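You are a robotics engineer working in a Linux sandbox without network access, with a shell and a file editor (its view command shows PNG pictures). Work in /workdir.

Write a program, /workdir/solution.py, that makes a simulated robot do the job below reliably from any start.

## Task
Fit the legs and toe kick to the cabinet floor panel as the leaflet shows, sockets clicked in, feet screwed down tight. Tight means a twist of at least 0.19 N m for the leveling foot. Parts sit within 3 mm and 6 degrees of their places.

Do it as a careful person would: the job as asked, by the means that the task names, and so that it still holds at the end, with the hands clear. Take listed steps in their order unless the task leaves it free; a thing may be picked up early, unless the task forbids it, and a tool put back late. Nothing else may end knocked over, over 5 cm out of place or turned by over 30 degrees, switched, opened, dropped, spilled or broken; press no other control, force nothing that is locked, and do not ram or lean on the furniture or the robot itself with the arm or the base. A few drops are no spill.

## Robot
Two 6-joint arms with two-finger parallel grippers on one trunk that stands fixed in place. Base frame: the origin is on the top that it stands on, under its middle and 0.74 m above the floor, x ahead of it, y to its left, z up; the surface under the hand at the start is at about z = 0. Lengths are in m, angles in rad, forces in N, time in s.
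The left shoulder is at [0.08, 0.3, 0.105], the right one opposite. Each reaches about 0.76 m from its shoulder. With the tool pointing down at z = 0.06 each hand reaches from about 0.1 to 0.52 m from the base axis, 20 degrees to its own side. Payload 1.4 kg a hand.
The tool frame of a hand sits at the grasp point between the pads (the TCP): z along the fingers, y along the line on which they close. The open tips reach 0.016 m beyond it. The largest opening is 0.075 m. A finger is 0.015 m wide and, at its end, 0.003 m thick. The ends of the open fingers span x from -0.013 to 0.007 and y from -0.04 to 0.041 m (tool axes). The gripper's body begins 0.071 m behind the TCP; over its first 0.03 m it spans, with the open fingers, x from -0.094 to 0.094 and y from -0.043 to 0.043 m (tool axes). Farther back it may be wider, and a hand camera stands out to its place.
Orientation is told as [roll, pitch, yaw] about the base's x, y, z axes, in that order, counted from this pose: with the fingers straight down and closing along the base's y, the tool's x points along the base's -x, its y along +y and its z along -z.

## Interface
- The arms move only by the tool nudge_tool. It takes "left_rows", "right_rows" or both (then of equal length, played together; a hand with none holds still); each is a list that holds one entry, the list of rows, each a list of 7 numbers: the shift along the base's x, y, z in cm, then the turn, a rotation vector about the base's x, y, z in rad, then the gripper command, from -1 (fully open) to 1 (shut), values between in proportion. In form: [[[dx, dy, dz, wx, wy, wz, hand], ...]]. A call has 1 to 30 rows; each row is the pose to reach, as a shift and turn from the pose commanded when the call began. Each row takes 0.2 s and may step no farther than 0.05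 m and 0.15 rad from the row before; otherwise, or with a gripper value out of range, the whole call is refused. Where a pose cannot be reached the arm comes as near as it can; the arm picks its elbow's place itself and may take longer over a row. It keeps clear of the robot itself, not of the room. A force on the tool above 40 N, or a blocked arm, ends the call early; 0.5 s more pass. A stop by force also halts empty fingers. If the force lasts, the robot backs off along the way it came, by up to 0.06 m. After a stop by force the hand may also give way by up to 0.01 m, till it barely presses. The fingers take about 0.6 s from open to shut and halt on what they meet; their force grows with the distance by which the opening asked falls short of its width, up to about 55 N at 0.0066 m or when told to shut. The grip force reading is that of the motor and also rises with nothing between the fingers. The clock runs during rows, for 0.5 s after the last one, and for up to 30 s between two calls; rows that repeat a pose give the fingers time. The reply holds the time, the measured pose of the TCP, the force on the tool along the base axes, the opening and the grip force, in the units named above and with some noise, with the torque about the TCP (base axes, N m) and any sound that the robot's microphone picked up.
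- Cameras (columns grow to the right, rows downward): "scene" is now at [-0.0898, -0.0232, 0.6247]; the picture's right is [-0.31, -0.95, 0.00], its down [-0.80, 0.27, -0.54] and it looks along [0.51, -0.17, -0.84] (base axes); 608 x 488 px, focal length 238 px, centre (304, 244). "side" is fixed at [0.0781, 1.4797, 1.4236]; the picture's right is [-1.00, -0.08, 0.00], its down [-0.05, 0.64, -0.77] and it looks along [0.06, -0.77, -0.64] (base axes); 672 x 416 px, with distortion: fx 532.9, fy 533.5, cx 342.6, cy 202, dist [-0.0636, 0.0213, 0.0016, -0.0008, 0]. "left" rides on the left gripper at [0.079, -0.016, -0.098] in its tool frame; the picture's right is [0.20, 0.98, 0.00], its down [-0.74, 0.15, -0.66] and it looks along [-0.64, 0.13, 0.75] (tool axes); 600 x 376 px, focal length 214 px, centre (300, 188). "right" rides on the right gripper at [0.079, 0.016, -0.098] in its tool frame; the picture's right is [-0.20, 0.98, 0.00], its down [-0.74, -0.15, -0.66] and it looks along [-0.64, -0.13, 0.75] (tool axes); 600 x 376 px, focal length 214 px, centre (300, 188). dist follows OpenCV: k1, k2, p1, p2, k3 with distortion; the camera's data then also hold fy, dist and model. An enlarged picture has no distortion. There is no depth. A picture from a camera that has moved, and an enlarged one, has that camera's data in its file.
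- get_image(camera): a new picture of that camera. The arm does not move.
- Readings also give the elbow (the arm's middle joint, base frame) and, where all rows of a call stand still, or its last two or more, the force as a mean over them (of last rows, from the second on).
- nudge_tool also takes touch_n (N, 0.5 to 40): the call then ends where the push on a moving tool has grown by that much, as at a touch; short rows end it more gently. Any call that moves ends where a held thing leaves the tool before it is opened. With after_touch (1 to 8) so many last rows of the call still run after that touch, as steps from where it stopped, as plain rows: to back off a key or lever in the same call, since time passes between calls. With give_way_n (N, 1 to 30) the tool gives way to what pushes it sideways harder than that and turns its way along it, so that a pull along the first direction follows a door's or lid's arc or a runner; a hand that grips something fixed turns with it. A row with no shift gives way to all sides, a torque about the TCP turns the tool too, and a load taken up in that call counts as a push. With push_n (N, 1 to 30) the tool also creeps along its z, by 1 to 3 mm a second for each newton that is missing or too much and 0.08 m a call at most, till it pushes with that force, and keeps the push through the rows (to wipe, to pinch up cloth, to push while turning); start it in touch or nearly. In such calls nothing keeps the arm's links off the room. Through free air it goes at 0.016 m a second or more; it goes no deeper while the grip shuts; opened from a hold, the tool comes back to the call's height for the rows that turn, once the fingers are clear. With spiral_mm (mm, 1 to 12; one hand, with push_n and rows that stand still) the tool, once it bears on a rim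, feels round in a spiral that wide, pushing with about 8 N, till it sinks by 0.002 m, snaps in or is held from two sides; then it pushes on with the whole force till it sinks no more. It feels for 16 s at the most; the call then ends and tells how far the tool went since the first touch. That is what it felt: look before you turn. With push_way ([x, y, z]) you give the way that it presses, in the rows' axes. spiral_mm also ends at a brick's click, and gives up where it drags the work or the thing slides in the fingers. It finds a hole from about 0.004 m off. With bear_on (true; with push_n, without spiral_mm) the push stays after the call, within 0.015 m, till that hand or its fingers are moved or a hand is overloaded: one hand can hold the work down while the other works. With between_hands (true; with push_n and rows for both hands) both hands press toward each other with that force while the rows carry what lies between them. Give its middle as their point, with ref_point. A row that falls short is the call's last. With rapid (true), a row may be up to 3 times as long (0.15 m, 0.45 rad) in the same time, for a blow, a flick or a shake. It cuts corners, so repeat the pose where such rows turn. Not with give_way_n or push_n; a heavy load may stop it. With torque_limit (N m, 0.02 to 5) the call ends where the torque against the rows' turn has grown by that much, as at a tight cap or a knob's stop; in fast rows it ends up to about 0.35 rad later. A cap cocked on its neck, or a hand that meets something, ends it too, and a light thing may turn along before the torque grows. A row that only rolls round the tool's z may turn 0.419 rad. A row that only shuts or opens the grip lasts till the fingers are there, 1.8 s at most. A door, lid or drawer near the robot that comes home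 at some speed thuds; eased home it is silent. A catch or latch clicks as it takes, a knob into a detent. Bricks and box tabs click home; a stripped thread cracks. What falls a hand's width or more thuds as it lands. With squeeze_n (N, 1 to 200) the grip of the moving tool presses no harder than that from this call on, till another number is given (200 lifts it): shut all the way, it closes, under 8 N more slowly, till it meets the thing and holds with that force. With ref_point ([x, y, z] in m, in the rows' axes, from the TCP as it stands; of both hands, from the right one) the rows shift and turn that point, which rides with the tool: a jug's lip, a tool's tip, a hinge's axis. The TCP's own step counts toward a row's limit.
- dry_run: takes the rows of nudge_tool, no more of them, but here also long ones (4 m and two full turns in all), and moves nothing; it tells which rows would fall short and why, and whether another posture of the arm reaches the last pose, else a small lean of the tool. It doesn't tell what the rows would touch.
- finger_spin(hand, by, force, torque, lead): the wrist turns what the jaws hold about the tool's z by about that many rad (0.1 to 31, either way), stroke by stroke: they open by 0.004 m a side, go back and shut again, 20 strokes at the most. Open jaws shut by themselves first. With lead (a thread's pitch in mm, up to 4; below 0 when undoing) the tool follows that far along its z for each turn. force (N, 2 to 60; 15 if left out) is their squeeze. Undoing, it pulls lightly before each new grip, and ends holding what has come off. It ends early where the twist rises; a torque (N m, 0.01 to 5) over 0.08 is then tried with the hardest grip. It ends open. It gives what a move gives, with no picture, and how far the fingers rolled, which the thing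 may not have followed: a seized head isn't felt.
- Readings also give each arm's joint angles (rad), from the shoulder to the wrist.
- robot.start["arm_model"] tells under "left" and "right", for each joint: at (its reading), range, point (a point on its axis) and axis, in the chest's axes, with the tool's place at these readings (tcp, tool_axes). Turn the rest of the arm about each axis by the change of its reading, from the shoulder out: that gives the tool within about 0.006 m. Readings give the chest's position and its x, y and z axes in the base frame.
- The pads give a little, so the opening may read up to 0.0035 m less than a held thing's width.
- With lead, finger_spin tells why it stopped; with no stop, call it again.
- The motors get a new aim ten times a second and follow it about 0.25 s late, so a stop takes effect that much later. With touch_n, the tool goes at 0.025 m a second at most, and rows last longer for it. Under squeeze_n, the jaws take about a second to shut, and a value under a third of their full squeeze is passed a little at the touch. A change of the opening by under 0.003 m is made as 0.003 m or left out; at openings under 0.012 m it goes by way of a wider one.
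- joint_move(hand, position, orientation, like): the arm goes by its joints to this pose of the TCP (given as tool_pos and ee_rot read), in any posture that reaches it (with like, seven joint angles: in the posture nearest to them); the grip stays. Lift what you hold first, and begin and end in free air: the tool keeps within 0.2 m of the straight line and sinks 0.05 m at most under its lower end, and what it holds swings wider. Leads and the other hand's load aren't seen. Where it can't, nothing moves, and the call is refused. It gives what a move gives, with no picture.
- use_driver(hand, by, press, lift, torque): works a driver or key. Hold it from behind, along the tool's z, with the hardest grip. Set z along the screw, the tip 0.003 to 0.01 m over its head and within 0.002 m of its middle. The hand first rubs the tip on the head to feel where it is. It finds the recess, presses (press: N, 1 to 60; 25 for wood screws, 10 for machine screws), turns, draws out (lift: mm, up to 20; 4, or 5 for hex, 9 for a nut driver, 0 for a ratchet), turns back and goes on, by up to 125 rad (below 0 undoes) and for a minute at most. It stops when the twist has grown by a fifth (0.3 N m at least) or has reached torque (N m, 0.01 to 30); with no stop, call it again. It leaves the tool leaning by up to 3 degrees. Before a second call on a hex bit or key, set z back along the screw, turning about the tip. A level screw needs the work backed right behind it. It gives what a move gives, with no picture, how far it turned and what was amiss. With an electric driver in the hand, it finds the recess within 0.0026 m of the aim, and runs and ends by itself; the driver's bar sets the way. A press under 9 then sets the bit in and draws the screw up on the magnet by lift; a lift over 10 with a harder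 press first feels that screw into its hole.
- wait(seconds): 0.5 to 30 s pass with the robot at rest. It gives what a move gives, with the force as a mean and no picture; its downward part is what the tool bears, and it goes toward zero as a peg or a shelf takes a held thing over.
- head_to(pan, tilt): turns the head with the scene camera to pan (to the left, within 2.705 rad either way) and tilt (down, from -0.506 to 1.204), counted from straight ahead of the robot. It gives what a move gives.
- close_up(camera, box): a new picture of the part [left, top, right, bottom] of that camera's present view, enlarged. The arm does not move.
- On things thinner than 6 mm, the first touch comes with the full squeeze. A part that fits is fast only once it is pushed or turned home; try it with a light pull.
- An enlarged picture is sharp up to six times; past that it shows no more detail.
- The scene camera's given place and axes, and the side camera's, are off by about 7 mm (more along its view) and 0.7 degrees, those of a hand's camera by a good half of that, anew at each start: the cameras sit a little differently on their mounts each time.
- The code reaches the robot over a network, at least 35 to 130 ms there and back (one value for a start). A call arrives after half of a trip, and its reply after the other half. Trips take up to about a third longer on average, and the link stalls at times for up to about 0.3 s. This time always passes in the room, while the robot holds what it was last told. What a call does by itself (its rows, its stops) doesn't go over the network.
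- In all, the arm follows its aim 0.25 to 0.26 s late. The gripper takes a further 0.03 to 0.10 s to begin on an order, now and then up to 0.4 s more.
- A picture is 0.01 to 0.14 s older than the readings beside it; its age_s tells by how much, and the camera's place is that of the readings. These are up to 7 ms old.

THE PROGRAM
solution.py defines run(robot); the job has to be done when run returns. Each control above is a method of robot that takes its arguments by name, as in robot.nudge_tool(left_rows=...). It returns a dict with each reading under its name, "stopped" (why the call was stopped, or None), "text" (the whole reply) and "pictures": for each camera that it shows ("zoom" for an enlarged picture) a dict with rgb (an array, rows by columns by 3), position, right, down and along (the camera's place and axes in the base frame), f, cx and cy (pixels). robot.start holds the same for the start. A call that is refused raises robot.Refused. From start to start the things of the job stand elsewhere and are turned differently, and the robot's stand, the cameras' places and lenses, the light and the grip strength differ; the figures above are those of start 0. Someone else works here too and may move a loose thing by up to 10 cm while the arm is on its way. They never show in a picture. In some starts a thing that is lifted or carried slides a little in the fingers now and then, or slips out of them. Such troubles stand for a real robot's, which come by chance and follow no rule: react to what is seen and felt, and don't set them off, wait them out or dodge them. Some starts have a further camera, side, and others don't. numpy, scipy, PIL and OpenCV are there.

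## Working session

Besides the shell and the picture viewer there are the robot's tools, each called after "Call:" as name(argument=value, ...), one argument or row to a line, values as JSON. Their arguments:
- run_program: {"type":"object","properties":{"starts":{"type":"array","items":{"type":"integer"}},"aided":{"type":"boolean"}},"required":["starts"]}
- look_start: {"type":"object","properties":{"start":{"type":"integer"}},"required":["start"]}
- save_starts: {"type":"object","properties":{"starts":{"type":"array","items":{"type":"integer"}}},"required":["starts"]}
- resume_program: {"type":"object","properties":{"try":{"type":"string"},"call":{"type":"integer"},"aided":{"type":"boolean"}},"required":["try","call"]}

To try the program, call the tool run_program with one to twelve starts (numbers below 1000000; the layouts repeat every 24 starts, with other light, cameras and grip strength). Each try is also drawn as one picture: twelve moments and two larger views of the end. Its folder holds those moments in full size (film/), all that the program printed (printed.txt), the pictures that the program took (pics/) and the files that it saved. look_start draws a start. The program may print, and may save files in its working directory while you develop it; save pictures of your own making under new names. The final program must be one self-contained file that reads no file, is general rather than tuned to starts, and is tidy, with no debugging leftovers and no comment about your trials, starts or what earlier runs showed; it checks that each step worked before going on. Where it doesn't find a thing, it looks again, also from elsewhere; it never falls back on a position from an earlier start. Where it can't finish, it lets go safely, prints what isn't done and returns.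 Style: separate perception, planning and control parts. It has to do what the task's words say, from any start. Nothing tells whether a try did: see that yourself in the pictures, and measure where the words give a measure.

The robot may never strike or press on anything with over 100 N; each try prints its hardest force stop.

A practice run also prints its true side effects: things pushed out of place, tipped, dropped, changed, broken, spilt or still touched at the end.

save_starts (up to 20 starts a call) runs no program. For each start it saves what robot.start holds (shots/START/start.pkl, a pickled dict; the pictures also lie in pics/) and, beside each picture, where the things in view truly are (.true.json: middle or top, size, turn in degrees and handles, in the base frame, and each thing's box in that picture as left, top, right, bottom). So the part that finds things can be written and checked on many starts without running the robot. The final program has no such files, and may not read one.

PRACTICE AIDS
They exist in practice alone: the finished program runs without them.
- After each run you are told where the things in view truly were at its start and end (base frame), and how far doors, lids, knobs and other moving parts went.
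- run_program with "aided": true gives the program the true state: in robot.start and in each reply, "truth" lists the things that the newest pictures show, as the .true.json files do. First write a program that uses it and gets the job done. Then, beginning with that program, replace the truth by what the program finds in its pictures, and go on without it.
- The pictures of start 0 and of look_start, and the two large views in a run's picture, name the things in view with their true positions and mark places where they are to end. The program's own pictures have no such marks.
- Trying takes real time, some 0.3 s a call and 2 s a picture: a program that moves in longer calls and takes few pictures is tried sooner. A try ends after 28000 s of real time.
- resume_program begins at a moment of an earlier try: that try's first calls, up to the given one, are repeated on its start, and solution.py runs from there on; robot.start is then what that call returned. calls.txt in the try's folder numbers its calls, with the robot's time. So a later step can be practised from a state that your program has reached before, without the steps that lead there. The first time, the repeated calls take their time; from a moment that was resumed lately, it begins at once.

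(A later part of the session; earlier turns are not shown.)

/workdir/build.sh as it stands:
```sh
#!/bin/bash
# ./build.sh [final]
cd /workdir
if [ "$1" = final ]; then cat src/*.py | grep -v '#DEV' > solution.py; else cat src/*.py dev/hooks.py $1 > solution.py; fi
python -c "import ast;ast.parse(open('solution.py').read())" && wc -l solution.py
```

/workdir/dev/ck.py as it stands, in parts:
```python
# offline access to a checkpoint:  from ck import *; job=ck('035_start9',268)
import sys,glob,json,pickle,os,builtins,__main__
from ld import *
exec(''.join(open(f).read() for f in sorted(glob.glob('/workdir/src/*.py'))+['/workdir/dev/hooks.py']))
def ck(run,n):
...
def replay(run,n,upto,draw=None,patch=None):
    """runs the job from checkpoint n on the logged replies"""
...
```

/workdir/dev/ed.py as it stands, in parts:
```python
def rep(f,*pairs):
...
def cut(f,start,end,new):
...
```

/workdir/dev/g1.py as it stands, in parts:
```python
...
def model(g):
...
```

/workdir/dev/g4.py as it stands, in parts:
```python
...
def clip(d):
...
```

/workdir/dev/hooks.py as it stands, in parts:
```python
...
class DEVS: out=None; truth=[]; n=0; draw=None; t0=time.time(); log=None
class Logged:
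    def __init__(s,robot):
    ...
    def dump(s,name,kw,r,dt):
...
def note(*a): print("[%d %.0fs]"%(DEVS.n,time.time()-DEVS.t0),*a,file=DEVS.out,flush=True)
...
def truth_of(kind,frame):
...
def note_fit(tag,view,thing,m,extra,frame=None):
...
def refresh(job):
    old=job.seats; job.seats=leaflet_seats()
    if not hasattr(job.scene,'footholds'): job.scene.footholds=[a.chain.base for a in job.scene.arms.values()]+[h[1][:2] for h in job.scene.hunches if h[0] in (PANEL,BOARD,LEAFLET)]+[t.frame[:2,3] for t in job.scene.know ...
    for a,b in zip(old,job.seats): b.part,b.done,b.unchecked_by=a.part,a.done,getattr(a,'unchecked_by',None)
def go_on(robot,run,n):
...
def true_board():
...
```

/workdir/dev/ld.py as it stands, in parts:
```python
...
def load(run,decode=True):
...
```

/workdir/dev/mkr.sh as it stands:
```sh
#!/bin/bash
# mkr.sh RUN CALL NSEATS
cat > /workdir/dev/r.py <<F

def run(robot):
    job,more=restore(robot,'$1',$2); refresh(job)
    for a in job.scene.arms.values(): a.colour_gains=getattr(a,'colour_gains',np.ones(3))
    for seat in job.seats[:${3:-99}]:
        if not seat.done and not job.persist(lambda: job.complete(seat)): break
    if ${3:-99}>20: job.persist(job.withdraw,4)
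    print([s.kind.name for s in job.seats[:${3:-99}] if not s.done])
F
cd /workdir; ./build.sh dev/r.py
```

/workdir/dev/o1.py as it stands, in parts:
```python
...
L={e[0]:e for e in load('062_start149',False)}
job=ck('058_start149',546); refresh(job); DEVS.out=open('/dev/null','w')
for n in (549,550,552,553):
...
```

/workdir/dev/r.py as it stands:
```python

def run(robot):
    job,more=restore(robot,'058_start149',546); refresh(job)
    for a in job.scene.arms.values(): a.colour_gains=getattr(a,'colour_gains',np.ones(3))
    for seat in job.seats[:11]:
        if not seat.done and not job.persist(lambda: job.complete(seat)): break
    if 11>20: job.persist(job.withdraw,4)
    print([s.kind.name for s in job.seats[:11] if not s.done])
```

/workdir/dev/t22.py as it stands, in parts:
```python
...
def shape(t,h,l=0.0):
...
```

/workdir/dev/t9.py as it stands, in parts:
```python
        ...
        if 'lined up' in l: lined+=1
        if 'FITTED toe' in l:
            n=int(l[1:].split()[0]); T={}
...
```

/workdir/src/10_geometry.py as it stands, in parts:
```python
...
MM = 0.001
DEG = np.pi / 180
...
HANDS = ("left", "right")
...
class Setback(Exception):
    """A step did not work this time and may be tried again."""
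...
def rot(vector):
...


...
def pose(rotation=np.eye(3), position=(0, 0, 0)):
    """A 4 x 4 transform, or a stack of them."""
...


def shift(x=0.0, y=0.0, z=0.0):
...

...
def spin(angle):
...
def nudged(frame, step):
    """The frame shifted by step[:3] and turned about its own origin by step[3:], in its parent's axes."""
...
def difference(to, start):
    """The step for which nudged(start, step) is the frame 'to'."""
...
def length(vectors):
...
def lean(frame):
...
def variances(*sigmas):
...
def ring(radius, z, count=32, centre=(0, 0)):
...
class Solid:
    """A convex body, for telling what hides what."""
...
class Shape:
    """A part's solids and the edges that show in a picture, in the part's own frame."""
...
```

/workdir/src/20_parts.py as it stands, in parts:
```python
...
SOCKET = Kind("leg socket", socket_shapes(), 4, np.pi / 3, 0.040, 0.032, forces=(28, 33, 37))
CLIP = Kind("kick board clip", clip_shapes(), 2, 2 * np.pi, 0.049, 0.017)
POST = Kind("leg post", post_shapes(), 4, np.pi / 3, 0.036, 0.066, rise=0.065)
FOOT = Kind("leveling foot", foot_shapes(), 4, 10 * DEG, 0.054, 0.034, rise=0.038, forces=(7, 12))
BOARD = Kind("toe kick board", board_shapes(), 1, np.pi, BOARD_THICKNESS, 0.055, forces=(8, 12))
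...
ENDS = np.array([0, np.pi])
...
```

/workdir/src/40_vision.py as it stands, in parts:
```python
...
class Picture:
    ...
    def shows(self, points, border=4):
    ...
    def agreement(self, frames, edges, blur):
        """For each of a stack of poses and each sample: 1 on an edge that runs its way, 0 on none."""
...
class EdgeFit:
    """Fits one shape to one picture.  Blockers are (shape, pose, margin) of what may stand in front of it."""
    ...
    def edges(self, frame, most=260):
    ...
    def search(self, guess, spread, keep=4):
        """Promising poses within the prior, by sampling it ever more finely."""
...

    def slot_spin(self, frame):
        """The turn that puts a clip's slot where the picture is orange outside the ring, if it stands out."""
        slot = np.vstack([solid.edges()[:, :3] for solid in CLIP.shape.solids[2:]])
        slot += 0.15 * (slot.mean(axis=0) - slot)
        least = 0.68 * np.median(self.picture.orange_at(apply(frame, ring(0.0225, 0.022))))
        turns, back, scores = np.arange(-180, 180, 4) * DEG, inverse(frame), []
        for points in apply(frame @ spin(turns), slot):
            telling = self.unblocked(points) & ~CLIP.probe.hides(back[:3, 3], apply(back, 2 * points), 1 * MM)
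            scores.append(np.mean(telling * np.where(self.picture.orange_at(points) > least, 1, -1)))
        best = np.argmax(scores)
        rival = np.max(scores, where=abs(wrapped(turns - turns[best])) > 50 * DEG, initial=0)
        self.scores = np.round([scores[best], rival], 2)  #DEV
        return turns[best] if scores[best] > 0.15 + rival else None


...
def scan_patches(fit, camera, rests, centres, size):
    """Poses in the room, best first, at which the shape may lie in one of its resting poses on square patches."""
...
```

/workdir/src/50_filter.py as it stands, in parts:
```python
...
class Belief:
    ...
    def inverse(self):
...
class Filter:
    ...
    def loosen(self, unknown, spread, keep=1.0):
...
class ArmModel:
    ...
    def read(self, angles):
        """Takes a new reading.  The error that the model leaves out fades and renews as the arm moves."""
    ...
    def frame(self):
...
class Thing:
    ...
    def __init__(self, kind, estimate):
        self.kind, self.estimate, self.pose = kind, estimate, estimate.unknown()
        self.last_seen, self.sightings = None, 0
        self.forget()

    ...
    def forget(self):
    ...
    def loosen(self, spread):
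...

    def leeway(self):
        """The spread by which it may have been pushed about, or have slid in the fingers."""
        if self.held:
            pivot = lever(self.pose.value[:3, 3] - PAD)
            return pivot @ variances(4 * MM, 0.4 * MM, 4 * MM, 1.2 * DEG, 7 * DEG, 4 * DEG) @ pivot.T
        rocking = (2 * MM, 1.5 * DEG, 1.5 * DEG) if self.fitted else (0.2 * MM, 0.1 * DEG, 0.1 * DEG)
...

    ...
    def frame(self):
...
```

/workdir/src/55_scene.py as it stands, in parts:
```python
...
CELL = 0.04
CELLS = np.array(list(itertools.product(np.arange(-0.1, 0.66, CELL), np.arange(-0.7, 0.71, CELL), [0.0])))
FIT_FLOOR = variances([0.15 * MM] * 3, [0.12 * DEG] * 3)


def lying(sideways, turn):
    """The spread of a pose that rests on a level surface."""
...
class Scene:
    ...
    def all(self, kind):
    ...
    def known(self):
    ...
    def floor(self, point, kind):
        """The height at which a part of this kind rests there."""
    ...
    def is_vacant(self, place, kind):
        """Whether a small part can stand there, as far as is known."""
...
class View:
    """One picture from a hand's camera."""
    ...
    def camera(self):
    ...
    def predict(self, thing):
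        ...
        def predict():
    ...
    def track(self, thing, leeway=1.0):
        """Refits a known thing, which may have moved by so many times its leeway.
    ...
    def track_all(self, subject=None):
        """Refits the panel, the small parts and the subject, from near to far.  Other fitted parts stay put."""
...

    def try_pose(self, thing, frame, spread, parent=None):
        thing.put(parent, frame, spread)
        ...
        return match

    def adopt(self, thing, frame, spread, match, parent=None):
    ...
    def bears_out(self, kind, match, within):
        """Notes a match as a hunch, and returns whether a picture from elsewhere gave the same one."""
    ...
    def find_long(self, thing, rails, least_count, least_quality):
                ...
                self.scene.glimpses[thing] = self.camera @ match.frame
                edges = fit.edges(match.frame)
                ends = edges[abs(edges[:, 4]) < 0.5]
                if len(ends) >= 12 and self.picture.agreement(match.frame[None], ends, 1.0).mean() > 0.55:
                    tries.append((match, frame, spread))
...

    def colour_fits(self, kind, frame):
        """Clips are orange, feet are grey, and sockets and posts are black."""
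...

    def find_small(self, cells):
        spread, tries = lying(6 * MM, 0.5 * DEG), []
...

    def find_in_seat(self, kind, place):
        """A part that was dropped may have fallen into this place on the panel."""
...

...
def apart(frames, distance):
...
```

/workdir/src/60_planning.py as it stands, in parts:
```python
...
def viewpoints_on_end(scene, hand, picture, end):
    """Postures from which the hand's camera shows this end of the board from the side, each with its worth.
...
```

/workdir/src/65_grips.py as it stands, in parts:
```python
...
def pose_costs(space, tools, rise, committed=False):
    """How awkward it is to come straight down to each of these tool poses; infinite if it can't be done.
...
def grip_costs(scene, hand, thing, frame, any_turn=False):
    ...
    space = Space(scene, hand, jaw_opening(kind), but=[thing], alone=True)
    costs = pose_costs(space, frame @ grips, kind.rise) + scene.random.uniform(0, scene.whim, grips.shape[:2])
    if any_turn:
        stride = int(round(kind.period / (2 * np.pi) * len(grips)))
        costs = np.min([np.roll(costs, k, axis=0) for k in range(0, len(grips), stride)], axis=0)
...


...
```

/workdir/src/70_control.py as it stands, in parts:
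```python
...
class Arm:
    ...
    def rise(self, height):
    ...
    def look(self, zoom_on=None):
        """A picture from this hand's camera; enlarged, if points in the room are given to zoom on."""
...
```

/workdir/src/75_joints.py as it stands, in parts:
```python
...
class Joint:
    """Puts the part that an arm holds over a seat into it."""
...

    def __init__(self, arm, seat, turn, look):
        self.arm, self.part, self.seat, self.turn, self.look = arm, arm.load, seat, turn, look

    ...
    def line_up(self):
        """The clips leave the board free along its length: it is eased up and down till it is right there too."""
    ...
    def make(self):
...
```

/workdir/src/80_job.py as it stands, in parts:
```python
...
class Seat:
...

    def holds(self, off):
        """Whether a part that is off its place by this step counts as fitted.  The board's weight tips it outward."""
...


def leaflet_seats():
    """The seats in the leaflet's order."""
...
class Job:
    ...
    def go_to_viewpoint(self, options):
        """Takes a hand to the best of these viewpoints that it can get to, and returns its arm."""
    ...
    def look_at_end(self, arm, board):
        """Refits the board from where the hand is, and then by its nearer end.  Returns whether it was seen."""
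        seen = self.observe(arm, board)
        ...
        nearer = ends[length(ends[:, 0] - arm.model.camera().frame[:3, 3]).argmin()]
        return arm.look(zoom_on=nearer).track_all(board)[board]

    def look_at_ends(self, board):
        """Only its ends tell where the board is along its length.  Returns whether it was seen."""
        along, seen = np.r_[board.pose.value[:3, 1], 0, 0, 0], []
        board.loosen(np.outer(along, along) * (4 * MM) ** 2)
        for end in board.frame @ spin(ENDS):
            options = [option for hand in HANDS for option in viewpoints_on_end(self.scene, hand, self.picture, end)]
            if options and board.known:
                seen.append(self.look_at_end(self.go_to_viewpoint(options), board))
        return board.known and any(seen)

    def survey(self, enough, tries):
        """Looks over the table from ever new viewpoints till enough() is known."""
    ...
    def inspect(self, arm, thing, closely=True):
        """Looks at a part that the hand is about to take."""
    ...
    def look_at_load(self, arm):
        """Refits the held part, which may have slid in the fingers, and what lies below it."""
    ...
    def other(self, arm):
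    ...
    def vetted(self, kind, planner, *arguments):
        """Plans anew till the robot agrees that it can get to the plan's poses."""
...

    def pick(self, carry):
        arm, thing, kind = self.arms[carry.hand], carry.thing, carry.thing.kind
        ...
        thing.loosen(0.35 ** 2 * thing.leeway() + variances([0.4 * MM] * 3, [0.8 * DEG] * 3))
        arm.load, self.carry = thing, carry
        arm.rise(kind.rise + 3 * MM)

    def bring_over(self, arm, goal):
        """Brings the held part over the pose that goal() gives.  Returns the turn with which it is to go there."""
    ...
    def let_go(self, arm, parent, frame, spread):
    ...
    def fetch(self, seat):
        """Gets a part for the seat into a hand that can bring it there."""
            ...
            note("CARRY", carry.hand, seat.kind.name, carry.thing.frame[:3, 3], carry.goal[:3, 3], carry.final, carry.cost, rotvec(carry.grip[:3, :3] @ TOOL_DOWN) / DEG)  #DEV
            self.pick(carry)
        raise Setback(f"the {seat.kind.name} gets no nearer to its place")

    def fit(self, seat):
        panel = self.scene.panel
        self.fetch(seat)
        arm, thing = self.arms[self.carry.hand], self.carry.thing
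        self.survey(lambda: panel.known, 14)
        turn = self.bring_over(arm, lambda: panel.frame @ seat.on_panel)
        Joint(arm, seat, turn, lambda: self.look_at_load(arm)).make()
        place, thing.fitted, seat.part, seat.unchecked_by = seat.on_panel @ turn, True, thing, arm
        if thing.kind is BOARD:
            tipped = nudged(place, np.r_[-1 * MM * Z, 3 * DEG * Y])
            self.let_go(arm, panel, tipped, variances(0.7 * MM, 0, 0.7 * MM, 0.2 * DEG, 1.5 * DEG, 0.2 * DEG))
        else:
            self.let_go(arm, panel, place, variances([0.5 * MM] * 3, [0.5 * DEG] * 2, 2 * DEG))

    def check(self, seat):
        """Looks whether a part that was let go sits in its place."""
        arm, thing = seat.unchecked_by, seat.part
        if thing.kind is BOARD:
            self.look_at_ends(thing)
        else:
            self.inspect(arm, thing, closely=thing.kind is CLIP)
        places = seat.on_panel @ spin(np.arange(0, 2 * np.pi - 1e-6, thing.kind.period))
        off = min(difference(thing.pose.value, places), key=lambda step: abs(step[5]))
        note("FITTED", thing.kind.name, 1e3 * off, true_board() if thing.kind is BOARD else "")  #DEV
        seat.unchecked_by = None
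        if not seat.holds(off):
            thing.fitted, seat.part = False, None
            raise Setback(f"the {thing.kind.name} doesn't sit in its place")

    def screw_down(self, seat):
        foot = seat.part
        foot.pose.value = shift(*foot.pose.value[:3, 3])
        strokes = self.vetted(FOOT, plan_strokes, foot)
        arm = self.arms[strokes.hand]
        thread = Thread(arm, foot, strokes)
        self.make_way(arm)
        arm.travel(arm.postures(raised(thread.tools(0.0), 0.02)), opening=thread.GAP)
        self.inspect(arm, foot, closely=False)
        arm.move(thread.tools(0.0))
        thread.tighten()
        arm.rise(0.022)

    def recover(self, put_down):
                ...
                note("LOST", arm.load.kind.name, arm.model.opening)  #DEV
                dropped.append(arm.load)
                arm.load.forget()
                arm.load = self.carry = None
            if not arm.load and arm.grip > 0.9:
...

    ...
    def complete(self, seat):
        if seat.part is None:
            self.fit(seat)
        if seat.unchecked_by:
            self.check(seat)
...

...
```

View /workdir/pics/a.png

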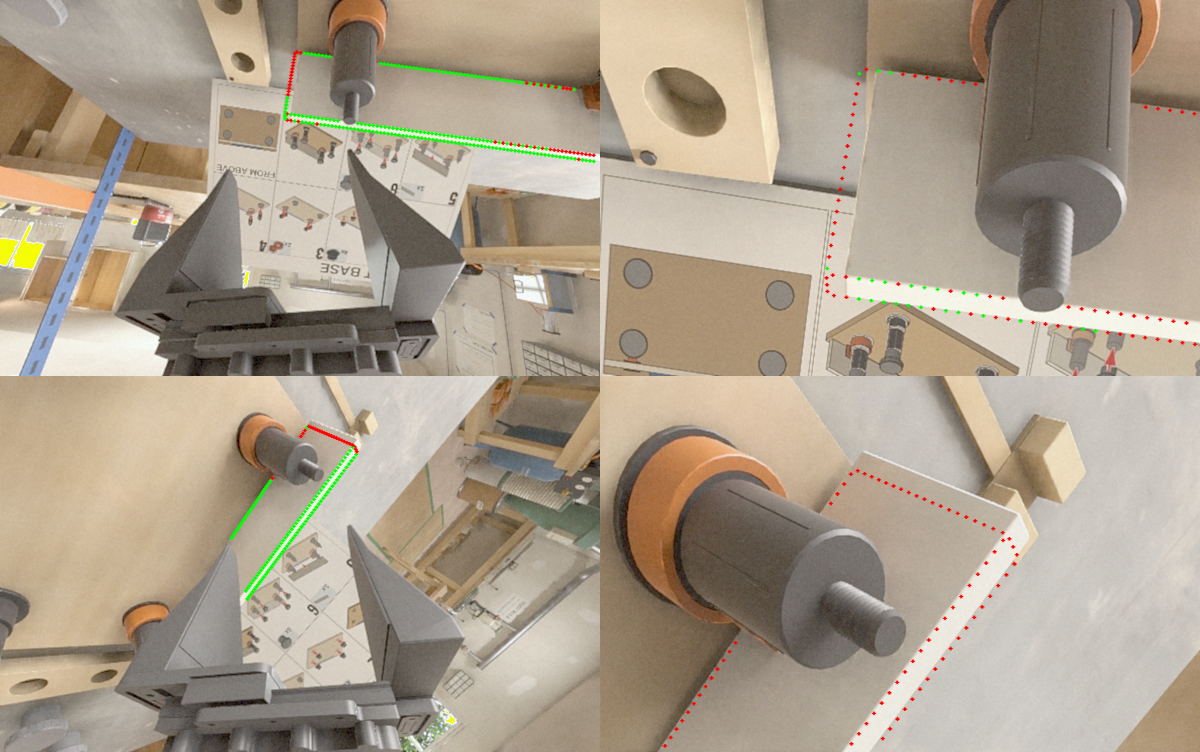

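```bash
cd /workdir/dev && cat > ends.py <<'E'
# collects every board fit (view, frame, blockers) of the board step from logged runs
from ck import *
import re
out=[]
for run in sys.argv[2:]:
    txt=open('/workdir/runs/%s/out.txt'%run).read().split('\n')
    cks=[int(re.match(r'\[(\d+)',l)[1]) for l in txt if 'checkpoint' in l]
    carry=[int(re.match(r'\[(\d+)',l)[1]) for l in txt if re.search('CARRY.*toe',l)]
    fitted=[int(re.match(r'\[(\d+)',l)[1]) for l in txt if re.search('FITTED toe',l)]
    for c in carry:
        n=max(k for k in cks if k<=c); upto=min([f for f in fitted if f>c]+[10**6])
        if upto==10**6: continue
        got=[]
        def draw(tag,view,thing,m,extra):
            if thing.kind is BOARD and tag=='track' and thing.parent is not view.arm and view.picture.focal>300:
                fit=view.fit(thing.shape,thing); e=fit.edges(m.frame,10**4)
                got.append(dict(run=run,n=DEVS.n,rgb=cv2.imencode('.jpg',np.clip(view.picture.rgb,0,255).astype(np.uint8),[1,98])[1],focal=view.picture.focal,centre=view.picture.centre,frame=m.frame,q=m.quality,held=thing.held,fitted=thing.fitted,
                    blockers=[([s.corners for s in sh.solids],f,mg) for sh,f,mg in fit.blockers],truth=truth_of(BOARD,view.camera@m.frame)))
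        so=sys.stdout; sys.stdout=open('/dev/null','w')
        try: replay(run,n,upto,draw)
        except Exception as e: print(run,n,repr(e),file=so)
        sys.stdout=so; print(run,n,upto,[g['n'] for g in got],flush=True); out+=got
        pickle.dump(out,open(sys.argv[1],'wb'))
E
(timeout 560 python ends.py /tmp/ends_a.pkl 058_start145 058_start146 058_start147 058_start148 058_start149 058_start150 > /tmp/ea.txt 2>&1 &) ; timeout 560 python ends.py /tmp/ends_b.pkl 058_start151 058_start152 058_start153 058_start154 058_start155 2>&1 | tail -20; sleep 20; cat /tmp/ea.txt | tail -20
```

```text
058_start151 400 474 [404, 407, 424, 431, 441, 450, 456, 462, 470, 474]
058_start152 420 488 [424, 443, 449, 458, 464, 470, 476, 484, 488]
058_start153 377 449 [381, 385, 402, 409, 418, 424, 430, 436, 446, 449]
058_start153 449 497 [452, 455, 467, 474, 484, 494, 497]
058_start153 497 545 [500, 503, 516, 523, 532, 542, 545]
058_start154 385 445 [389, 392, 410, 417, 426, 432, 441, 445]
058_start155 343 395 [348, 352, 367, 374, 383, 391, 395]
058_start145 394 468 [398, 401, 419, 426, 435, 441, 447, 453, 464, 468]
058_start146 466 539 [470, 473, 492, 499, 508, 514, 520, 526, 536, 539]
058_start147 396 452 [400, 403, 423, 430, 439, 448, 452]
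058_start148 379 464 [383, 386, 403, 406, 424, 431, 440, 446, 452, 460, 464]
```

```bash
cd /workdir/dev && cat > ends2.py <<'E'
from ck import *
D=sum([pickle.load(open(f,'rb')) for f in sorted(glob.glob('/tmp/ends_*.pkl'))],[])
def prep(g):
    pic=Picture(cv2.imdecode(g['rgb'],1).astype(np.float32),g['focal'],g['centre'])
    bl=[(Shape([Solid(c) for c in cs]),f,mg) for cs,f,mg in g['blockers']]
    return EdgeFit(pic,BOARD.shape,bl)
SL=np.arange(-25,25.01,0.25)*MM
def scan(fit,frame):
    e=fit.edges(frame,10**4); across=abs(e[:,4])<0.5; ends=e[across]
    if len(ends)<8: return None
    fr=frame@pose(position=np.outer(SL,Y))
    s1=fit.picture.agreement(fr,ends,1.5).mean(axis=1)
    return s1,len(ends)
if __name__=='__main__':
  for g in D:
    fit=prep(g); r=scan(fit,g['frame'])
    if r is None: print(g['run'][-3:],g['n'],'no end'); continue
    s,n=r; b=s.argmax(); rival=s[abs(SL-SL[b])>2.5*MM].max()
    g['r']=(SL[b]/MM,s[b],rival,s[100],n)
  R=np.array([g['r'] for g in D if 'r' in g])
  print(len(R),'best pct',np.percentile(R[:,1],[0,5,25,50]),'gap pct',np.percentile(R[:,1]-R[:,2],[0,5,25,50]),'n',np.percentile(R[:,4],[0,5,50]))
  for g in D:
    if 'r' in g and (abs(g['r'][0])>0.9 or g['r'][1]<0.45 or g['r'][1]-g['r'][2]<0.12): print(g['run'][-3:],g['n'],'held' if g['held'] else 'fit' if g['fitted'] else 'loose','q %.2f slide %.2f best %.2f rival %.2f here %.2f n %d'%(g['q'],*g['r']))
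E
sleep 100; cat /tmp/ea.txt | tail -5; python ends2.py
```

```text
058_start148 400 464 [403, 406, 424, 431, 440, 446, 452, 460, 464]
058_start149 419 484 [423, 426, 444, 450, 459, 465, 471, 479, 484]
058_start149 484 546 [488, 492, 505, 512, 521, 527, 533, 542, 546]
058_start149 546 607 [550, 553, 566, 573, 582, 588, 594, 603, 607]
058_start149 607 678 [611, 615, 628, 635, 645, 654, 660, 666, 674]
153 385 no end
155 352 no end
139 best pct [-0.0493  0.7506  0.8335  0.9022] gap pct [0.0012 0.3371 0.4473 0.5365] n [ 9. 22. 44.]
153 545 fit q 0.86 slide -1.00 best 1.00 rival 0.26 here 0.97 n 22
155 348 loose q 0.48 slide 21.50 best -0.05 rival -0.05 here -0.14 n 22
```

```bash
cd /workdir/dev && cat > o2.py <<'E'
from ends2 import *
L={e[0]:e for e in load('062_start149',False)}
job=ck('058_start149',546); refresh(job); DEVS.out=open('/dev/null','w'); b=job.scene.board
for n in (549,550,552,553):
    d=L[n][3]; p=list(d['pictures'].values())[0]; p=dict(p,rgb=cv2.imdecode(p['rgb'],1))
    v=View(job.scene,'right',p); job.scene.arms['right'].opening=0.075
    v.track_all(b); s,k=scan(v.fit(b.shape,b),v.predict(b).frame); i=s.argmax()
    print(n,'slide %.2f best %.2f rival %.2f here %.2f'%(SL[i]/MM,s[i],s[abs(SL-SL[i])>2.5*MM].max(),s[100]),k)
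E
python o2.py; cat ed.py; grep -n "def viewpoints_on_end" -A32 ../src/60_planning.py
```

```text
549 slide -5.50 best 0.43 rival 0.24 here 0.19 22
550 slide -5.75 best 0.90 rival 0.29 here 0.10 22
552 slide -7.00 best 0.87 rival 0.48 here -0.10 22
553 slide -7.00 best 0.99 rival 0.27 here 0.06 22
def rep(f,*pairs):
    import glob
    p=glob.glob('/workdir/src/%s*'%f)[0] if not f.startswith('/') else f; s=open(p).read()
    for a,b in zip(pairs[::2],pairs[1::2]):
        assert s.count(a)==1,(s.count(a),a)
        s=s.replace(a,b)
    open(p,'w').write(s)
def cut(f,start,end,new):
    import glob
    p=glob.glob('/workdir/src/%s*'%f)[0]; s=open(p).read()
    assert s.count(start)==1,(s.count(start),start)
    a=s.index(start); b=s.index(end,a+1) if end else len(s)
    open(p,'w').write(s[:a]+new+s[b:])
171:def viewpoints_on_end(scene, hand, picture, end):
172-    """Postures from which the hand's camera shows this end of the board from the side, each with its worth.
173-
174-    A fitted post in the same picture adds to it, since it ties the picture to the panel.
175-    """
176-    def worth(k):
177-        shown = EdgeFit(picture, None, scene.blockers(arm, cameras[k], scene.board)).unblocked(points[k])
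178-        legs = [len(EdgeFit(picture, POST.probe, scene.blockers(arm, cameras[k], post))
179-                    .edges(inverse(cameras[k]) @ post.frame, most=90)) for post in posts]
180-        return worths[k] * shown.mean() ** 2 * (25 + max(legs, default=0))
181-
182-    arm, (postures, cameras) = scene.arms[hand], viewpoints(scene, hand)
183-    upright = apply(end, np.linspace(BOARD_END.high, BOARD_END.high * (1, 1, 0.2), 8))
184-    posts = [post for post in scene.all(POST) if post.fitted and length(post.frame[:3, 3] - upright[-1]) < 0.12]
185-    points, sights = apply(inverse(cameras), upright), upright.mean(axis=0) - cameras[:, :3, 3]
186-    worths = in_plain_view(picture, points).all(axis=1) * np.sqrt(abs(sights @ end[:3, 0])) / length(sights) ** 2
187-    worths *= length(np.cross(sights, end[:3, 1])) / length(sights) / (1 + 0.1 * remoteness(postures, arm.angles))
188-    return [(worth(k), hand, postures[k]) for k in np.argsort(-worths)[:20] if worths[k]]
```

```bash
cd /workdir/dev && cat > e2.py <<'E'
from ed import *
rep('40','''    def slot_spin(self, frame):''','''    def end_edges(self, frame):
        """The samples that run across the length of a shape that is long in y."""
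        edges = self.edges(frame, most=10 ** 4)
        return edges[abs(edges[:, 4]) < 0.5]

    def best_slide(self, frame):
        """The shift along its length at which the shape's ends agree best, if it stands out."""
        ends, slides = self.end_edges(frame), np.arange(-30, 30, 0.25) * MM
        if len(ends) < 8:
            return None
        scores = self.picture.agreement(frame @ pose(position=np.outer(slides, Y)), ends, 1.5).mean(axis=1)
        best = scores.argmax()
        rival = scores[abs(slides - slides[best]) > 2.5 * MM].max()
        self.scores = np.round([scores[best], rival], 2)  #DEV
        return slides[best] if scores[best] > max(0.5, rival + 0.18) else None

    def slot_spin(self, frame):''')
rep('50','''        self.last_seen, self.sightings = None, 0
        self.forget()''','''        self.last_seen, self.dropped_at, self.sightings = None, None, 0
        self.forget()''',
'''    def leeway(self):''','''    def loosen_lengthwise(self, distance):
        along = np.r_[self.pose.value[:3, 1], 0, 0, 0]
        self.loosen(np.outer(along, along) * distance ** 2)

    def leeway(self):''')
rep('55','''FIT_FLOOR = variances([0.15 * MM] * 3, [0.12 * DEG] * 3)
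''','''FIT_FLOOR = variances([0.15 * MM] * 3, [0.12 * DEG] * 3)
LEANING = [shift(z=height) @ pose(rot(20 * DEG * axis)) for height in (0.01, 0.025, 0.04) for axis in ring(1.0, 0, 8)]
''',
'''    def try_pose(self, thing, frame, spread, parent=None):''','''    def find_end(self, board):
        """Its long edges fit wherever the board is along them, so this goes by its end.  Returns whether that shows."""
        fit = self.fit(board.shape, board)
        slide = fit.best_slide(self.predict(board).frame)
        note("   end", slide and round(slide / MM, 2), getattr(fit, "scores", ""))  #DEV
        if slide is not None and abs(slide) > 1.5 * MM:
            board.pose.value = board.pose.value @ shift(y=slide)
            board.loosen_lengthwise(2 * MM)
            self.track(board)
        return slide is not None

    def try_pose(self, thing, frame, spread, parent=None):''',
'''                edges = fit.edges(match.frame)
                ends = edges[abs(edges[:, 4]) < 0.5]
''','''                ends = fit.end_edges(match.frame)
''')
cut('55','    def find_small(self, cells):','    def find_in_seat','''    def standing_guesses(self, kind, cells):
        centres = [cell + self.scene.floor(cell, kind) * Z for cell in cells]
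        frames = scan_patches(self.fit(kind.probe), self.camera, [pose()], centres, CELL)
        frames = [shift(*frame[:2, 3], self.scene.floor(frame[:3, 3] * (1, 1, 0), kind)) for frame in frames]
        frames = [frame for frame in frames if self.scene.is_vacant(frame[:3, 3], kind)]
        return [(frame, lying(6 * MM, 0.5 * DEG)) for frame in apart(frames, 0.012)[:8]]

    def leaning_guesses(self, thing, cells):
        """A part that was dropped may lean on something near where it fell."""
        if thing.dropped_at is None:
            return []
        fellows = [other.frame[:2, 3] for other in self.scene.known() if other.kind is thing.kind]
        near = cells[length(cells[:, :2] - thing.dropped_at) < 0.13]
        frames = scan_patches(self.fit(thing.kind.probe), self.camera, LEANING, near, CELL)
        frames = [frame for frame in frames if all(length(frame[:2, 3] - place) > 0.045 for place in fellows)
                  and self.colour_fits(thing.kind, inverse(self.camera) @ frame)]
        return [(frame, variances([7 * MM] * 3, 9 * DEG, 9 * DEG, 0.5 * DEG)) for frame in frames[:6]]

    def find_small(self, cells):
        tries = []
        for blank in filter(None, map(self.scene.blank, (SOCKET, CLIP, POST, FOOT))):
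            for frame, spread in self.standing_guesses(blank.kind, cells) + self.leaning_guesses(blank, cells):
                match = self.try_pose(blank, frame, spread)
                if match and match.count > 44 and match.quality > 0.43 and self.colour_fits(blank.kind, match.frame):
                    tries.append((match.quality - 0.06 * (lean(frame) > 0), match, frame, spread, blank.kind))
                note_fit("try", self, blank, match, (getattr(self, "colour", None), round(lean(frame) / DEG)), frame)  #DEV
        for merit, match, frame, spread, kind in sorted(tries, key=lambda item: -item[0]):
            blank = self.scene.blank(kind)
            if blank is None or not self.scene.is_vacant((self.camera @ match.frame)[:3, 3], kind):
                continue
            clear = merit > 0.53 and match.count > 50 and length(match.frame[:3, 3]) < 0.43
            if self.bears_out(kind, match, 8 * MM) or clear:
                self.adopt(blank, frame, spread, match)

''')
rep('65','''    costs = pose_costs(space, frame @ grips, kind.rise) + scene.random.uniform(0, scene.whim, grips.shape[:2])
''','''    costs = pose_costs(space, frame @ grips, kind.rise) + scene.random.uniform(0, scene.whim, grips.shape[:2])
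    costs += ((frame @ grips)[..., 2, 1] / (10 * DEG)) ** 2  # jaws that aren't level may graze it on the way down
''')
rep('75','def __init__(self, arm, seat, turn, look):','def __init__(self, arm, seat, turn, look=lambda: None):')
rep('80','''    def holds(self, off):''','''    def miss(self, thing):
        """By what step a part on the panel is off this place, and the turn with which it comes nearest to it."""
        turns = spin(np.arange(0, 2 * np.pi - 1e-6, self.kind.period))
        return min(zip(difference(thing.pose.value, self.on_panel @ turns), turns), key=lambda pair: abs(pair[0][5]))

    def holds(self, off):''',
'''Refits the board from where the hand is, and then by its nearer end.  Returns whether it was seen.''',
'''Refits the board from where the hand is, and then by its nearer end.  Returns whether that was seen.''',
'''        return arm.look(zoom_on=nearer).track_all(board)[board]
''','''        view = arm.look(zoom_on=nearer)
        view.track_all(board)
        return view.find_end(board)
''',
'''        along, seen = np.r_[board.pose.value[:3, 1], 0, 0, 0], []
        board.loosen(np.outer(along, along) * (4 * MM) ** 2)
        for end in board.frame @ spin(ENDS):
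            options = [option for hand in HANDS for option in viewpoints_on_end(self.scene, hand, self.picture, end)]
            if options and board.known:
                seen.append(self.look_at_end(self.go_to_viewpoint(options), board))
        return board.known and any(seen)
''','''        board.loosen_lengthwise(4 * MM)
        seen = []
        for end in board.frame @ spin(np.tile(ENDS, 2)):
            options = [option for hand in HANDS for option in viewpoints_on_end(self.scene, hand, self.picture, end)]
            if options and board.known and sum(seen) < 2:
                seen.append(self.look_at_end(self.go_to_viewpoint(options), board))
        return board.known and any(seen)
''',
'    def pick(self, carry):','    def grasp(self, carry):',
'''        arm.load, self.carry = thing, carry
        arm.rise(kind.rise + 3 * MM)
''','''        arm.load, self.carry, thing.dropped_at = thing, carry, None
        return arm
''',
'''            self.pick(carry)
''','''            self.grasp(carry).rise(seat.kind.rise + 3 * MM)
''',
'''                dropped.append(arm.load)
''','''                dropped.append(arm.load)
                arm.load.dropped_at = arm.model.frame[:2, 3]
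''')
cut('80','    def fit(self, seat):','    def screw_down','''    def fit(self, seat):
        panel = self.scene.panel
        self.fetch(seat)
        arm = self.arms[self.carry.hand]
        self.survey(lambda: panel.known, 14)
        turn = self.bring_over(arm, lambda: panel.frame @ seat.on_panel)
        Joint(arm, seat, turn, lambda: self.look_at_load(arm)).make()
        self.leave_in(seat, arm, turn)

    def stands_in_clips(self, seat):
        board = self.scene.board
        on_panel = seat.kind is BOARD and board.known and board.parent is self.scene.panel
        return on_panel and seat.holds(seat.miss(board)[0] * (1, 0, 1, 1, 1, 1))

    def shift_along(self, seat):
        """Moves a board that stands in its clips along them, by as much as it was seen to be off."""
        board = self.scene.board
        _, turn = seat.miss(board)
        note("SHIFT")  #DEV
        arm = self.grasp(self.vetted(BOARD, plan_fitting, [board], self.scene.panel.frame @ seat.on_panel))
        Joint(arm, seat, turn).line_up()
        self.leave_in(seat, arm, turn)

    def leave_in(self, seat, arm, turn):
        thing, panel = arm.load, self.scene.panel
        place, thing.fitted, seat.part, seat.unchecked_by = seat.on_panel @ turn, True, thing, arm
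        if thing.kind is BOARD:
            tipped = nudged(place, np.r_[-1 * MM * Z, 3 * DEG * Y])
            self.let_go(arm, panel, tipped, variances(0.7 * MM, 0, 0.7 * MM, 0.2 * DEG, 1.5 * DEG, 0.2 * DEG))
        else:
            self.let_go(arm, panel, place, variances([0.5 * MM] * 3, [0.5 * DEG] * 2, 2 * DEG))

    def check(self, seat):
        """Looks whether a part that was let go sits in its place."""
        arm, thing = seat.unchecked_by, seat.part
        if thing.kind is not BOARD:
            self.inspect(arm, thing, closely=thing.kind is CLIP)
        seen = thing.kind is not BOARD or self.look_at_ends(thing)
        off, _ = seat.miss(thing)
        note("FITTED", thing.kind.name, 1e3 * off, true_board() if thing.kind is BOARD else "")  #DEV
        seat.unchecked_by = None
        if not (seen and seat.holds(off)):
            thing.fitted, seat.part = False, None
            raise Setback(f"the {thing.kind.name} doesn't sit in its place")

''')
rep('80','''        if seat.part is None:
            self.fit(seat)
''','''        if seat.part is None and self.stands_in_clips(seat):
            self.shift_along(seat)
        if seat.part is None:
            self.fit(seat)
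''')
rep('/workdir/dev/hooks.py','''    old=job.seats; job.seats=leaflet_seats()
''','''    old=job.seats; job.seats=leaflet_seats()
    for t in job.scene.things: t.dropped_at=getattr(t,'dropped_at',None)
''')
E
python e2.py && cd .. && dev/mkr.sh 058_start149 546 11
```

```text
2684 solution.py
```

Call:
resume_program(
  try="runs/058_start149",
  call=546,
  aided=true,
)

```text
start 149: the program ran to its end; ended at 1030 s after 83 calls; force stops 0; side effects: none; picture: runs/063_start149/film.png
truly, at the start (base frame, m): leg post middle [0.21, -0.425, 0.057], turned -90.0 degrees; leg post middle [0.28, -0.425, 0.057], turned -90.0 degrees; leg post middle [0.35, -0.425, 0.057], turned -90.0 degrees; leg post middle [0.42, -0.425, 0.057], turned -90.0 degrees; kick board clip middle [0.478, 0.166, 0.015], turned -56.0 degrees; kick board clip middle [0.413, 0.293, 0.015], turned -86.0 degrees; toe kick board middle [0.365, 0.08, 0.042], turned 0.0 degrees; leg socket middle [0.101, 0.083, 0.019], turned -59.0 degrees; leveling foot middle [0.103, -0.48, 0.02], turned -83.0 degrees; leg socket middle [0.192, 0.189, 0.019], turned -78.0 degrees; leveling foot middle [0.152, -0.577, 0.02], turned -52.0 degrees; leg socket middle [0.293, 0.154, 0.019], turned -87.0 degrees; leveling foot middle [0.31, -0.519, 0.02], turned -88.0 degrees; leg socket middle [0.29, 0.234, 0.019], turned -75.0 degrees; leveling foot middle [0.36, -0.615, 0.02], turned -52.0 degrees; screw box middle [0.359, -0.89, 0.298], turned -88.0 degrees
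truly, at the end (base frame, m): leg post middle [0.225, -0.304, 0.075], turned -91.0 degrees; leg post middle [0.225, -0.035, 0.075], turned 29.0 degrees; leg post middle [0.355, -0.304, 0.075], turned -90.0 degrees; leg post middle [0.355, -0.034, 0.075], turned -31.0 degrees; kick board clip middle [0.37, -0.304, 0.038], turned -90.0 degrees; kick board clip middle [0.37, -0.034, 0.038], turned -90.0 degrees; toe kick board middle [0.4, -0.17, 0.062], turned 90.0 degrees; leg socket middle [0.225, -0.305, 0.027], turned -91.0 degrees; leveling foot middle [0.103, -0.48, 0.02], turned -83.0 degrees; leg socket middle [0.355, -0.304, 0.027], turned 150.0 degrees; leveling foot middle [0.152, -0.577, 0.02], turned -52.0 degrees; leg socket middle [0.225, -0.035, 0.027], turned -91.0 degrees; leveling foot middle [0.31, -0.519, 0.02], turned -88.0 degrees; leg socket middle [0.355, -0.034, 0.027], turned -91.0 degrees; leveling foot middle [0.36, -0.615, 0.02], turned -52.0 degrees; cabinet floor panel middle [0.3, -0.169, 0.009], turned -90.0 degrees
Setback: the toe kick board doesn't sit in its place
Setback: the toe kick board doesn't sit in its place
[]
```

```bash
cd /workdir && grep -E "lined|FITTED|SETBACK|pushed|aside|CARRY|MOVED|SHIFT| end |Error|move " runs/063_start149/out.txt | cut -c1-170 | sed 's/toe kick board/B/; s/floor panel/P/; s/ F \[.*w / w /' | head -70
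```

```text
[546 0s] SHIFT
[547 2s]   move left t 907.6 tool [191.7 450.9 195.4] lead [1309  154   91 -506  -56  160] w 0.075  
[548 4s]   move right t 910.0 tool [ 322.4 -346.4  191.1] lead [-755   -8 -109  340  -16  393] w 0.075  
[550 6s]    end -6.25 [0.9  0.26]
[551 8s]   move right t 913.5 tool [308.7 -94.1 183.9] lead [ -593   -71   -46   154   157 -1496] w 0.075  
[553 10s]    end 0.75 [0.92 0.26]
[554 12s]   move right t 917.2 tool [ 392.5 -166.8  130.4] lead [ 408 -534  381 -461  230 -553] w 0.036  
[557 16s]   move right t 920.7 tool [ 392.4 -168.   110.9] lead [  0   4 -80  82  -7   1] w 0.036  
[559 18s]   move right t 924.1 tool [ 393.2 -167.3   87.3] lead [ -2  -9 -61  79   1   0] w 0.036  
[560 21s]   move right t 925.2 tool [ 392.7 -168.3   86.2] lead [ 0 14  4 -9  0  5] w 0.0118  
[560 21s]    lined up [-0.53  3.84 -1.66 -0.52 55.43  3.46] TRUE [ 1.2  4.  -1. ] 4
[561 30s]   move right t 928.2 tool [ 390.2 -171.8   87.2] lead [  9  48 -37  25  -2  14] w 0.0118  
[562 33s]   move right t 929.6 tool [ 389.1 -172.2   87.3] lead [-2  6  3 -7  0  2] w 0.0118  
[562 33s]    lined up [-1.01 -0.05 -0.66  0.1   5.21  2.44] TRUE [-0.8 -1.  -1. ] 1
[563 35s]   move right t 930.8 tool [ 388.9 -171.9   85.8] lead [ -3  -5  12 -17   0   0] w 0.0357  
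[564 36s]   move right t 932.2 tool [ 389.2 -171.4  125.9] lead [  -5    4  162 -192    0    2] w 0.0357  
[565 38s]   move right t 934.1 tool [ 346.9 -284.1  159.7] lead [ 198  179   -6  -86 -291  661] w 0.0747  
[566 39s]   move right t 935.7 tool [ 332.5 -408.3  168. ] lead [272 -74 132   9 -51 873] w 0.0747  
[568 40s]    end -0.75 [0.9  0.24]
[569 42s]   move right t 938.2 tool [ 191.4 -453.8  200.4] lead [ 437  477 -291    0  -20   91] w 0.0747  
[570 44s]   move left t 941.2 tool [325.1 111.3 182.2] lead [-1341  -548   429   -51    37  -727] w 0.075  
[572 45s]    end 0.25 [0.8  0.39]
[572 45s] FITTED B [ 0.1  -1.56 -2.49 -0.53 64.93  0.14] TRUE [ 1.2 -1.  -1. ] 4
[572 45s] SETBACK the B doesn't sit in its place 
[572 45s] SHIFT
[573 48s]   move left t 945.4 tool [189.3 452.5 200.7] lead [1336  565 -458   63  -42  717] w 0.075  
[574 49s]   move right t 947.2 tool [ 350.7 -363.3  163.2] lead [-634 -315   92  227   13  -21] w 0.0747  
[576 51s]    end 0.0 [0.89 0.13]
[577 53s]   move right t 950.3 tool [ 311.2 -107.2  189.8] lead [-708  -20   95 -111  108 -787] w 0.0747  
[578 53s]   move right t 951.3 tool [289.2 -77.4 178.9] lead [-139  -21  -13   22  -55   -1] w 0.0747  
[580 55s]    end -1.0 [0.99 0.55]
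[581 57s]   move right t 955.2 tool [ 395.6 -171.6  131.3] lead [ 544 -264   42 -105  288 -833] w 0.0357  
[584 61s]   move right t 958.7 tool [ 393.1 -171.4  109. ] lead [ -6   7 -90  91  -3  -9] w 0.0357  
[586 64s]   move right t 962.0 tool [ 393.5 -172.8   86.5] lead [  1  -4 -69  83   2   2] w 0.0357  
[587 67s]   move right t 963.2 tool [ 392.7 -172.7   85.7] lead [ -4  12   4 -10   0  -1] w 0.0118  
[587 67s]    lined up [-0.79 -0.97 -2.33 -1.2  59.63  0.98] TRUE [ 1.2 -1.  -1. ] 4
[588 75s]   move right t 966.2 tool [ 390.4 -172.5   86.4] lead [ -7  51 -43  37  -4  -4] w 0.0118  
[589 79s]   move right t 967.6 tool [ 389.2 -172.2   86.6] lead [-3  2  1 -5 -1  3] w 0.0118  
[589 79s]    lined up [-1.06 -0.46 -1.46 -1.33  7.25  4.09] TRUE [-0.8 -2.  -1. ] 1
[590 81s]   move right t 968.8 tool [ 388.3 -172.8   85.5] lead [  0  -7   7 -16  -2   3] w 0.0357  
[591 82s]   move right t 970.1 tool [ 388.9 -173.5  124.9] lead [   3    0  157 -191    0    5] w 0.0357  
[592 83s]   move right t 972.5 tool [ 320.  -229.4  174.3] lead [  80  189    8 -154 -117  883] w 0.0747  
[593 85s]   move right t 974.4 tool [ 324.4 -360.3  175.6] lead [ 184   40    6  118 -228  999] w 0.0747  
[595 86s]    end -0.75 [0.9 0.2]
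[596 88s]   move right t 977.3 tool [ 192.7 -456.7  201.7] lead [ 653  312 -159  -41   -2 -245] w 0.0747  
[597 90s]   move left t 980.3 tool [309.2  99.9 211.1] lead [-1347  -351   289    51    81 -1036] w 0.075  
[599 91s]    end -0.5 [0.8 0.5]
[599 92s] FITTED B [-0.06 -2.17 -1.96 -0.7  58.28  0.91] TRUE [ 1.2 -2.  -1. ] 4
[599 92s] SETBACK the B doesn't sit in its place 
[599 92s] SHIFT
[600 94s]   move left t 984.4 tool [194.2 454.5 201.9] lead [1343  343 -274  -58  -83 1032] w 0.075  
[601 95s]   move right t 986.2 tool [ 338.7 -420.1  173.1] lead [-492 -247   44  311   -2  246] w 0.0747  
[603 97s]    end 0.0 [0.91 0.23]
[604 98s]   move right t 988.9 tool [ 192.7 -456.2  201.3] lead [ 478  254  -48 -309    1 -254] w 0.0747  
[605 100s]   move left t 992.0 tool [294.8  73.5 194. ] lead [-1439  -116   -84   507   127  -746] w 0.075  
[607 101s]    end 0.5 [0.86 0.49]
[608 104s]   move left t 996.2 tool [193.  449.4 193.4] lead [1429  121   68 -508 -126  732] w 0.075  
[609 106s]   move right t 998.7 tool [ 377.9 -234.7  185.8] lead [ -837  -470   306   -77   165 -1495] w 0.0357  
[610 107s]   move right t 999.9 tool [ 393.  -175.8  136. ] lead [ -82 -155  -73  105  194 -132] w 0.0357  
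[613 110s]   move right t 1003.6 tool [ 393.  -171.2  110.6] lead [ -81  -10   -5   22 -169  -78] w 0.0357  
[615 113s]   move right t 1006.8 tool [ 392.5 -171.9   87.7] lead [ -1  -1 -67  74  -2   2] w 0.0357  
[616 115s]   move right t 1010.0 tool [ 393.3 -172.5   84.7] lead [-2  8  8 -9 -3 -3] w 0.0357  
[617 118s]   move right t 1011.4 tool [ 392.8 -172.4   84.8] lead [ -3  13   9 -13  -2   0] w 0.0118  
[617 118s]    lined up [-0.49 -1.27 -1.86 -0.54 56.89  1.92] TRUE [ 1.2 -2.  -1. ] 4
[618 126s]   move right t 1014.4 tool [ 390.1 -171.6   85.7] lead [ -8  48 -33  23  -7  -4] w 0.0118  
[619 130s]   move right t 1015.8 tool [ 389.  -171.4   85.5] lead [-1  8 -3 -1 -1  5] w 0.0118  
[619 130s]    lined up [-0.89 -0.19 -1.27  0.63  1.62  5.67] TRUE [-0.8 -1.  -1. ] 0
[620 131s]   move right t 1017.0 tool [ 389.  -171.2   85.5] lead [  0  -4  14 -19   1   7] w 0.0357  
[621 132s]   move right t 1018.4 tool [ 390.1 -170.7  127.6] lead [  -1   -2  180 -197    0    7] w 0.0357  
[622 135s]   move right t 1022.1 tool [ 326.4 -335.3  207.7] lead [ 276  470 -161  148 -161 1954] w 0.0747  
```

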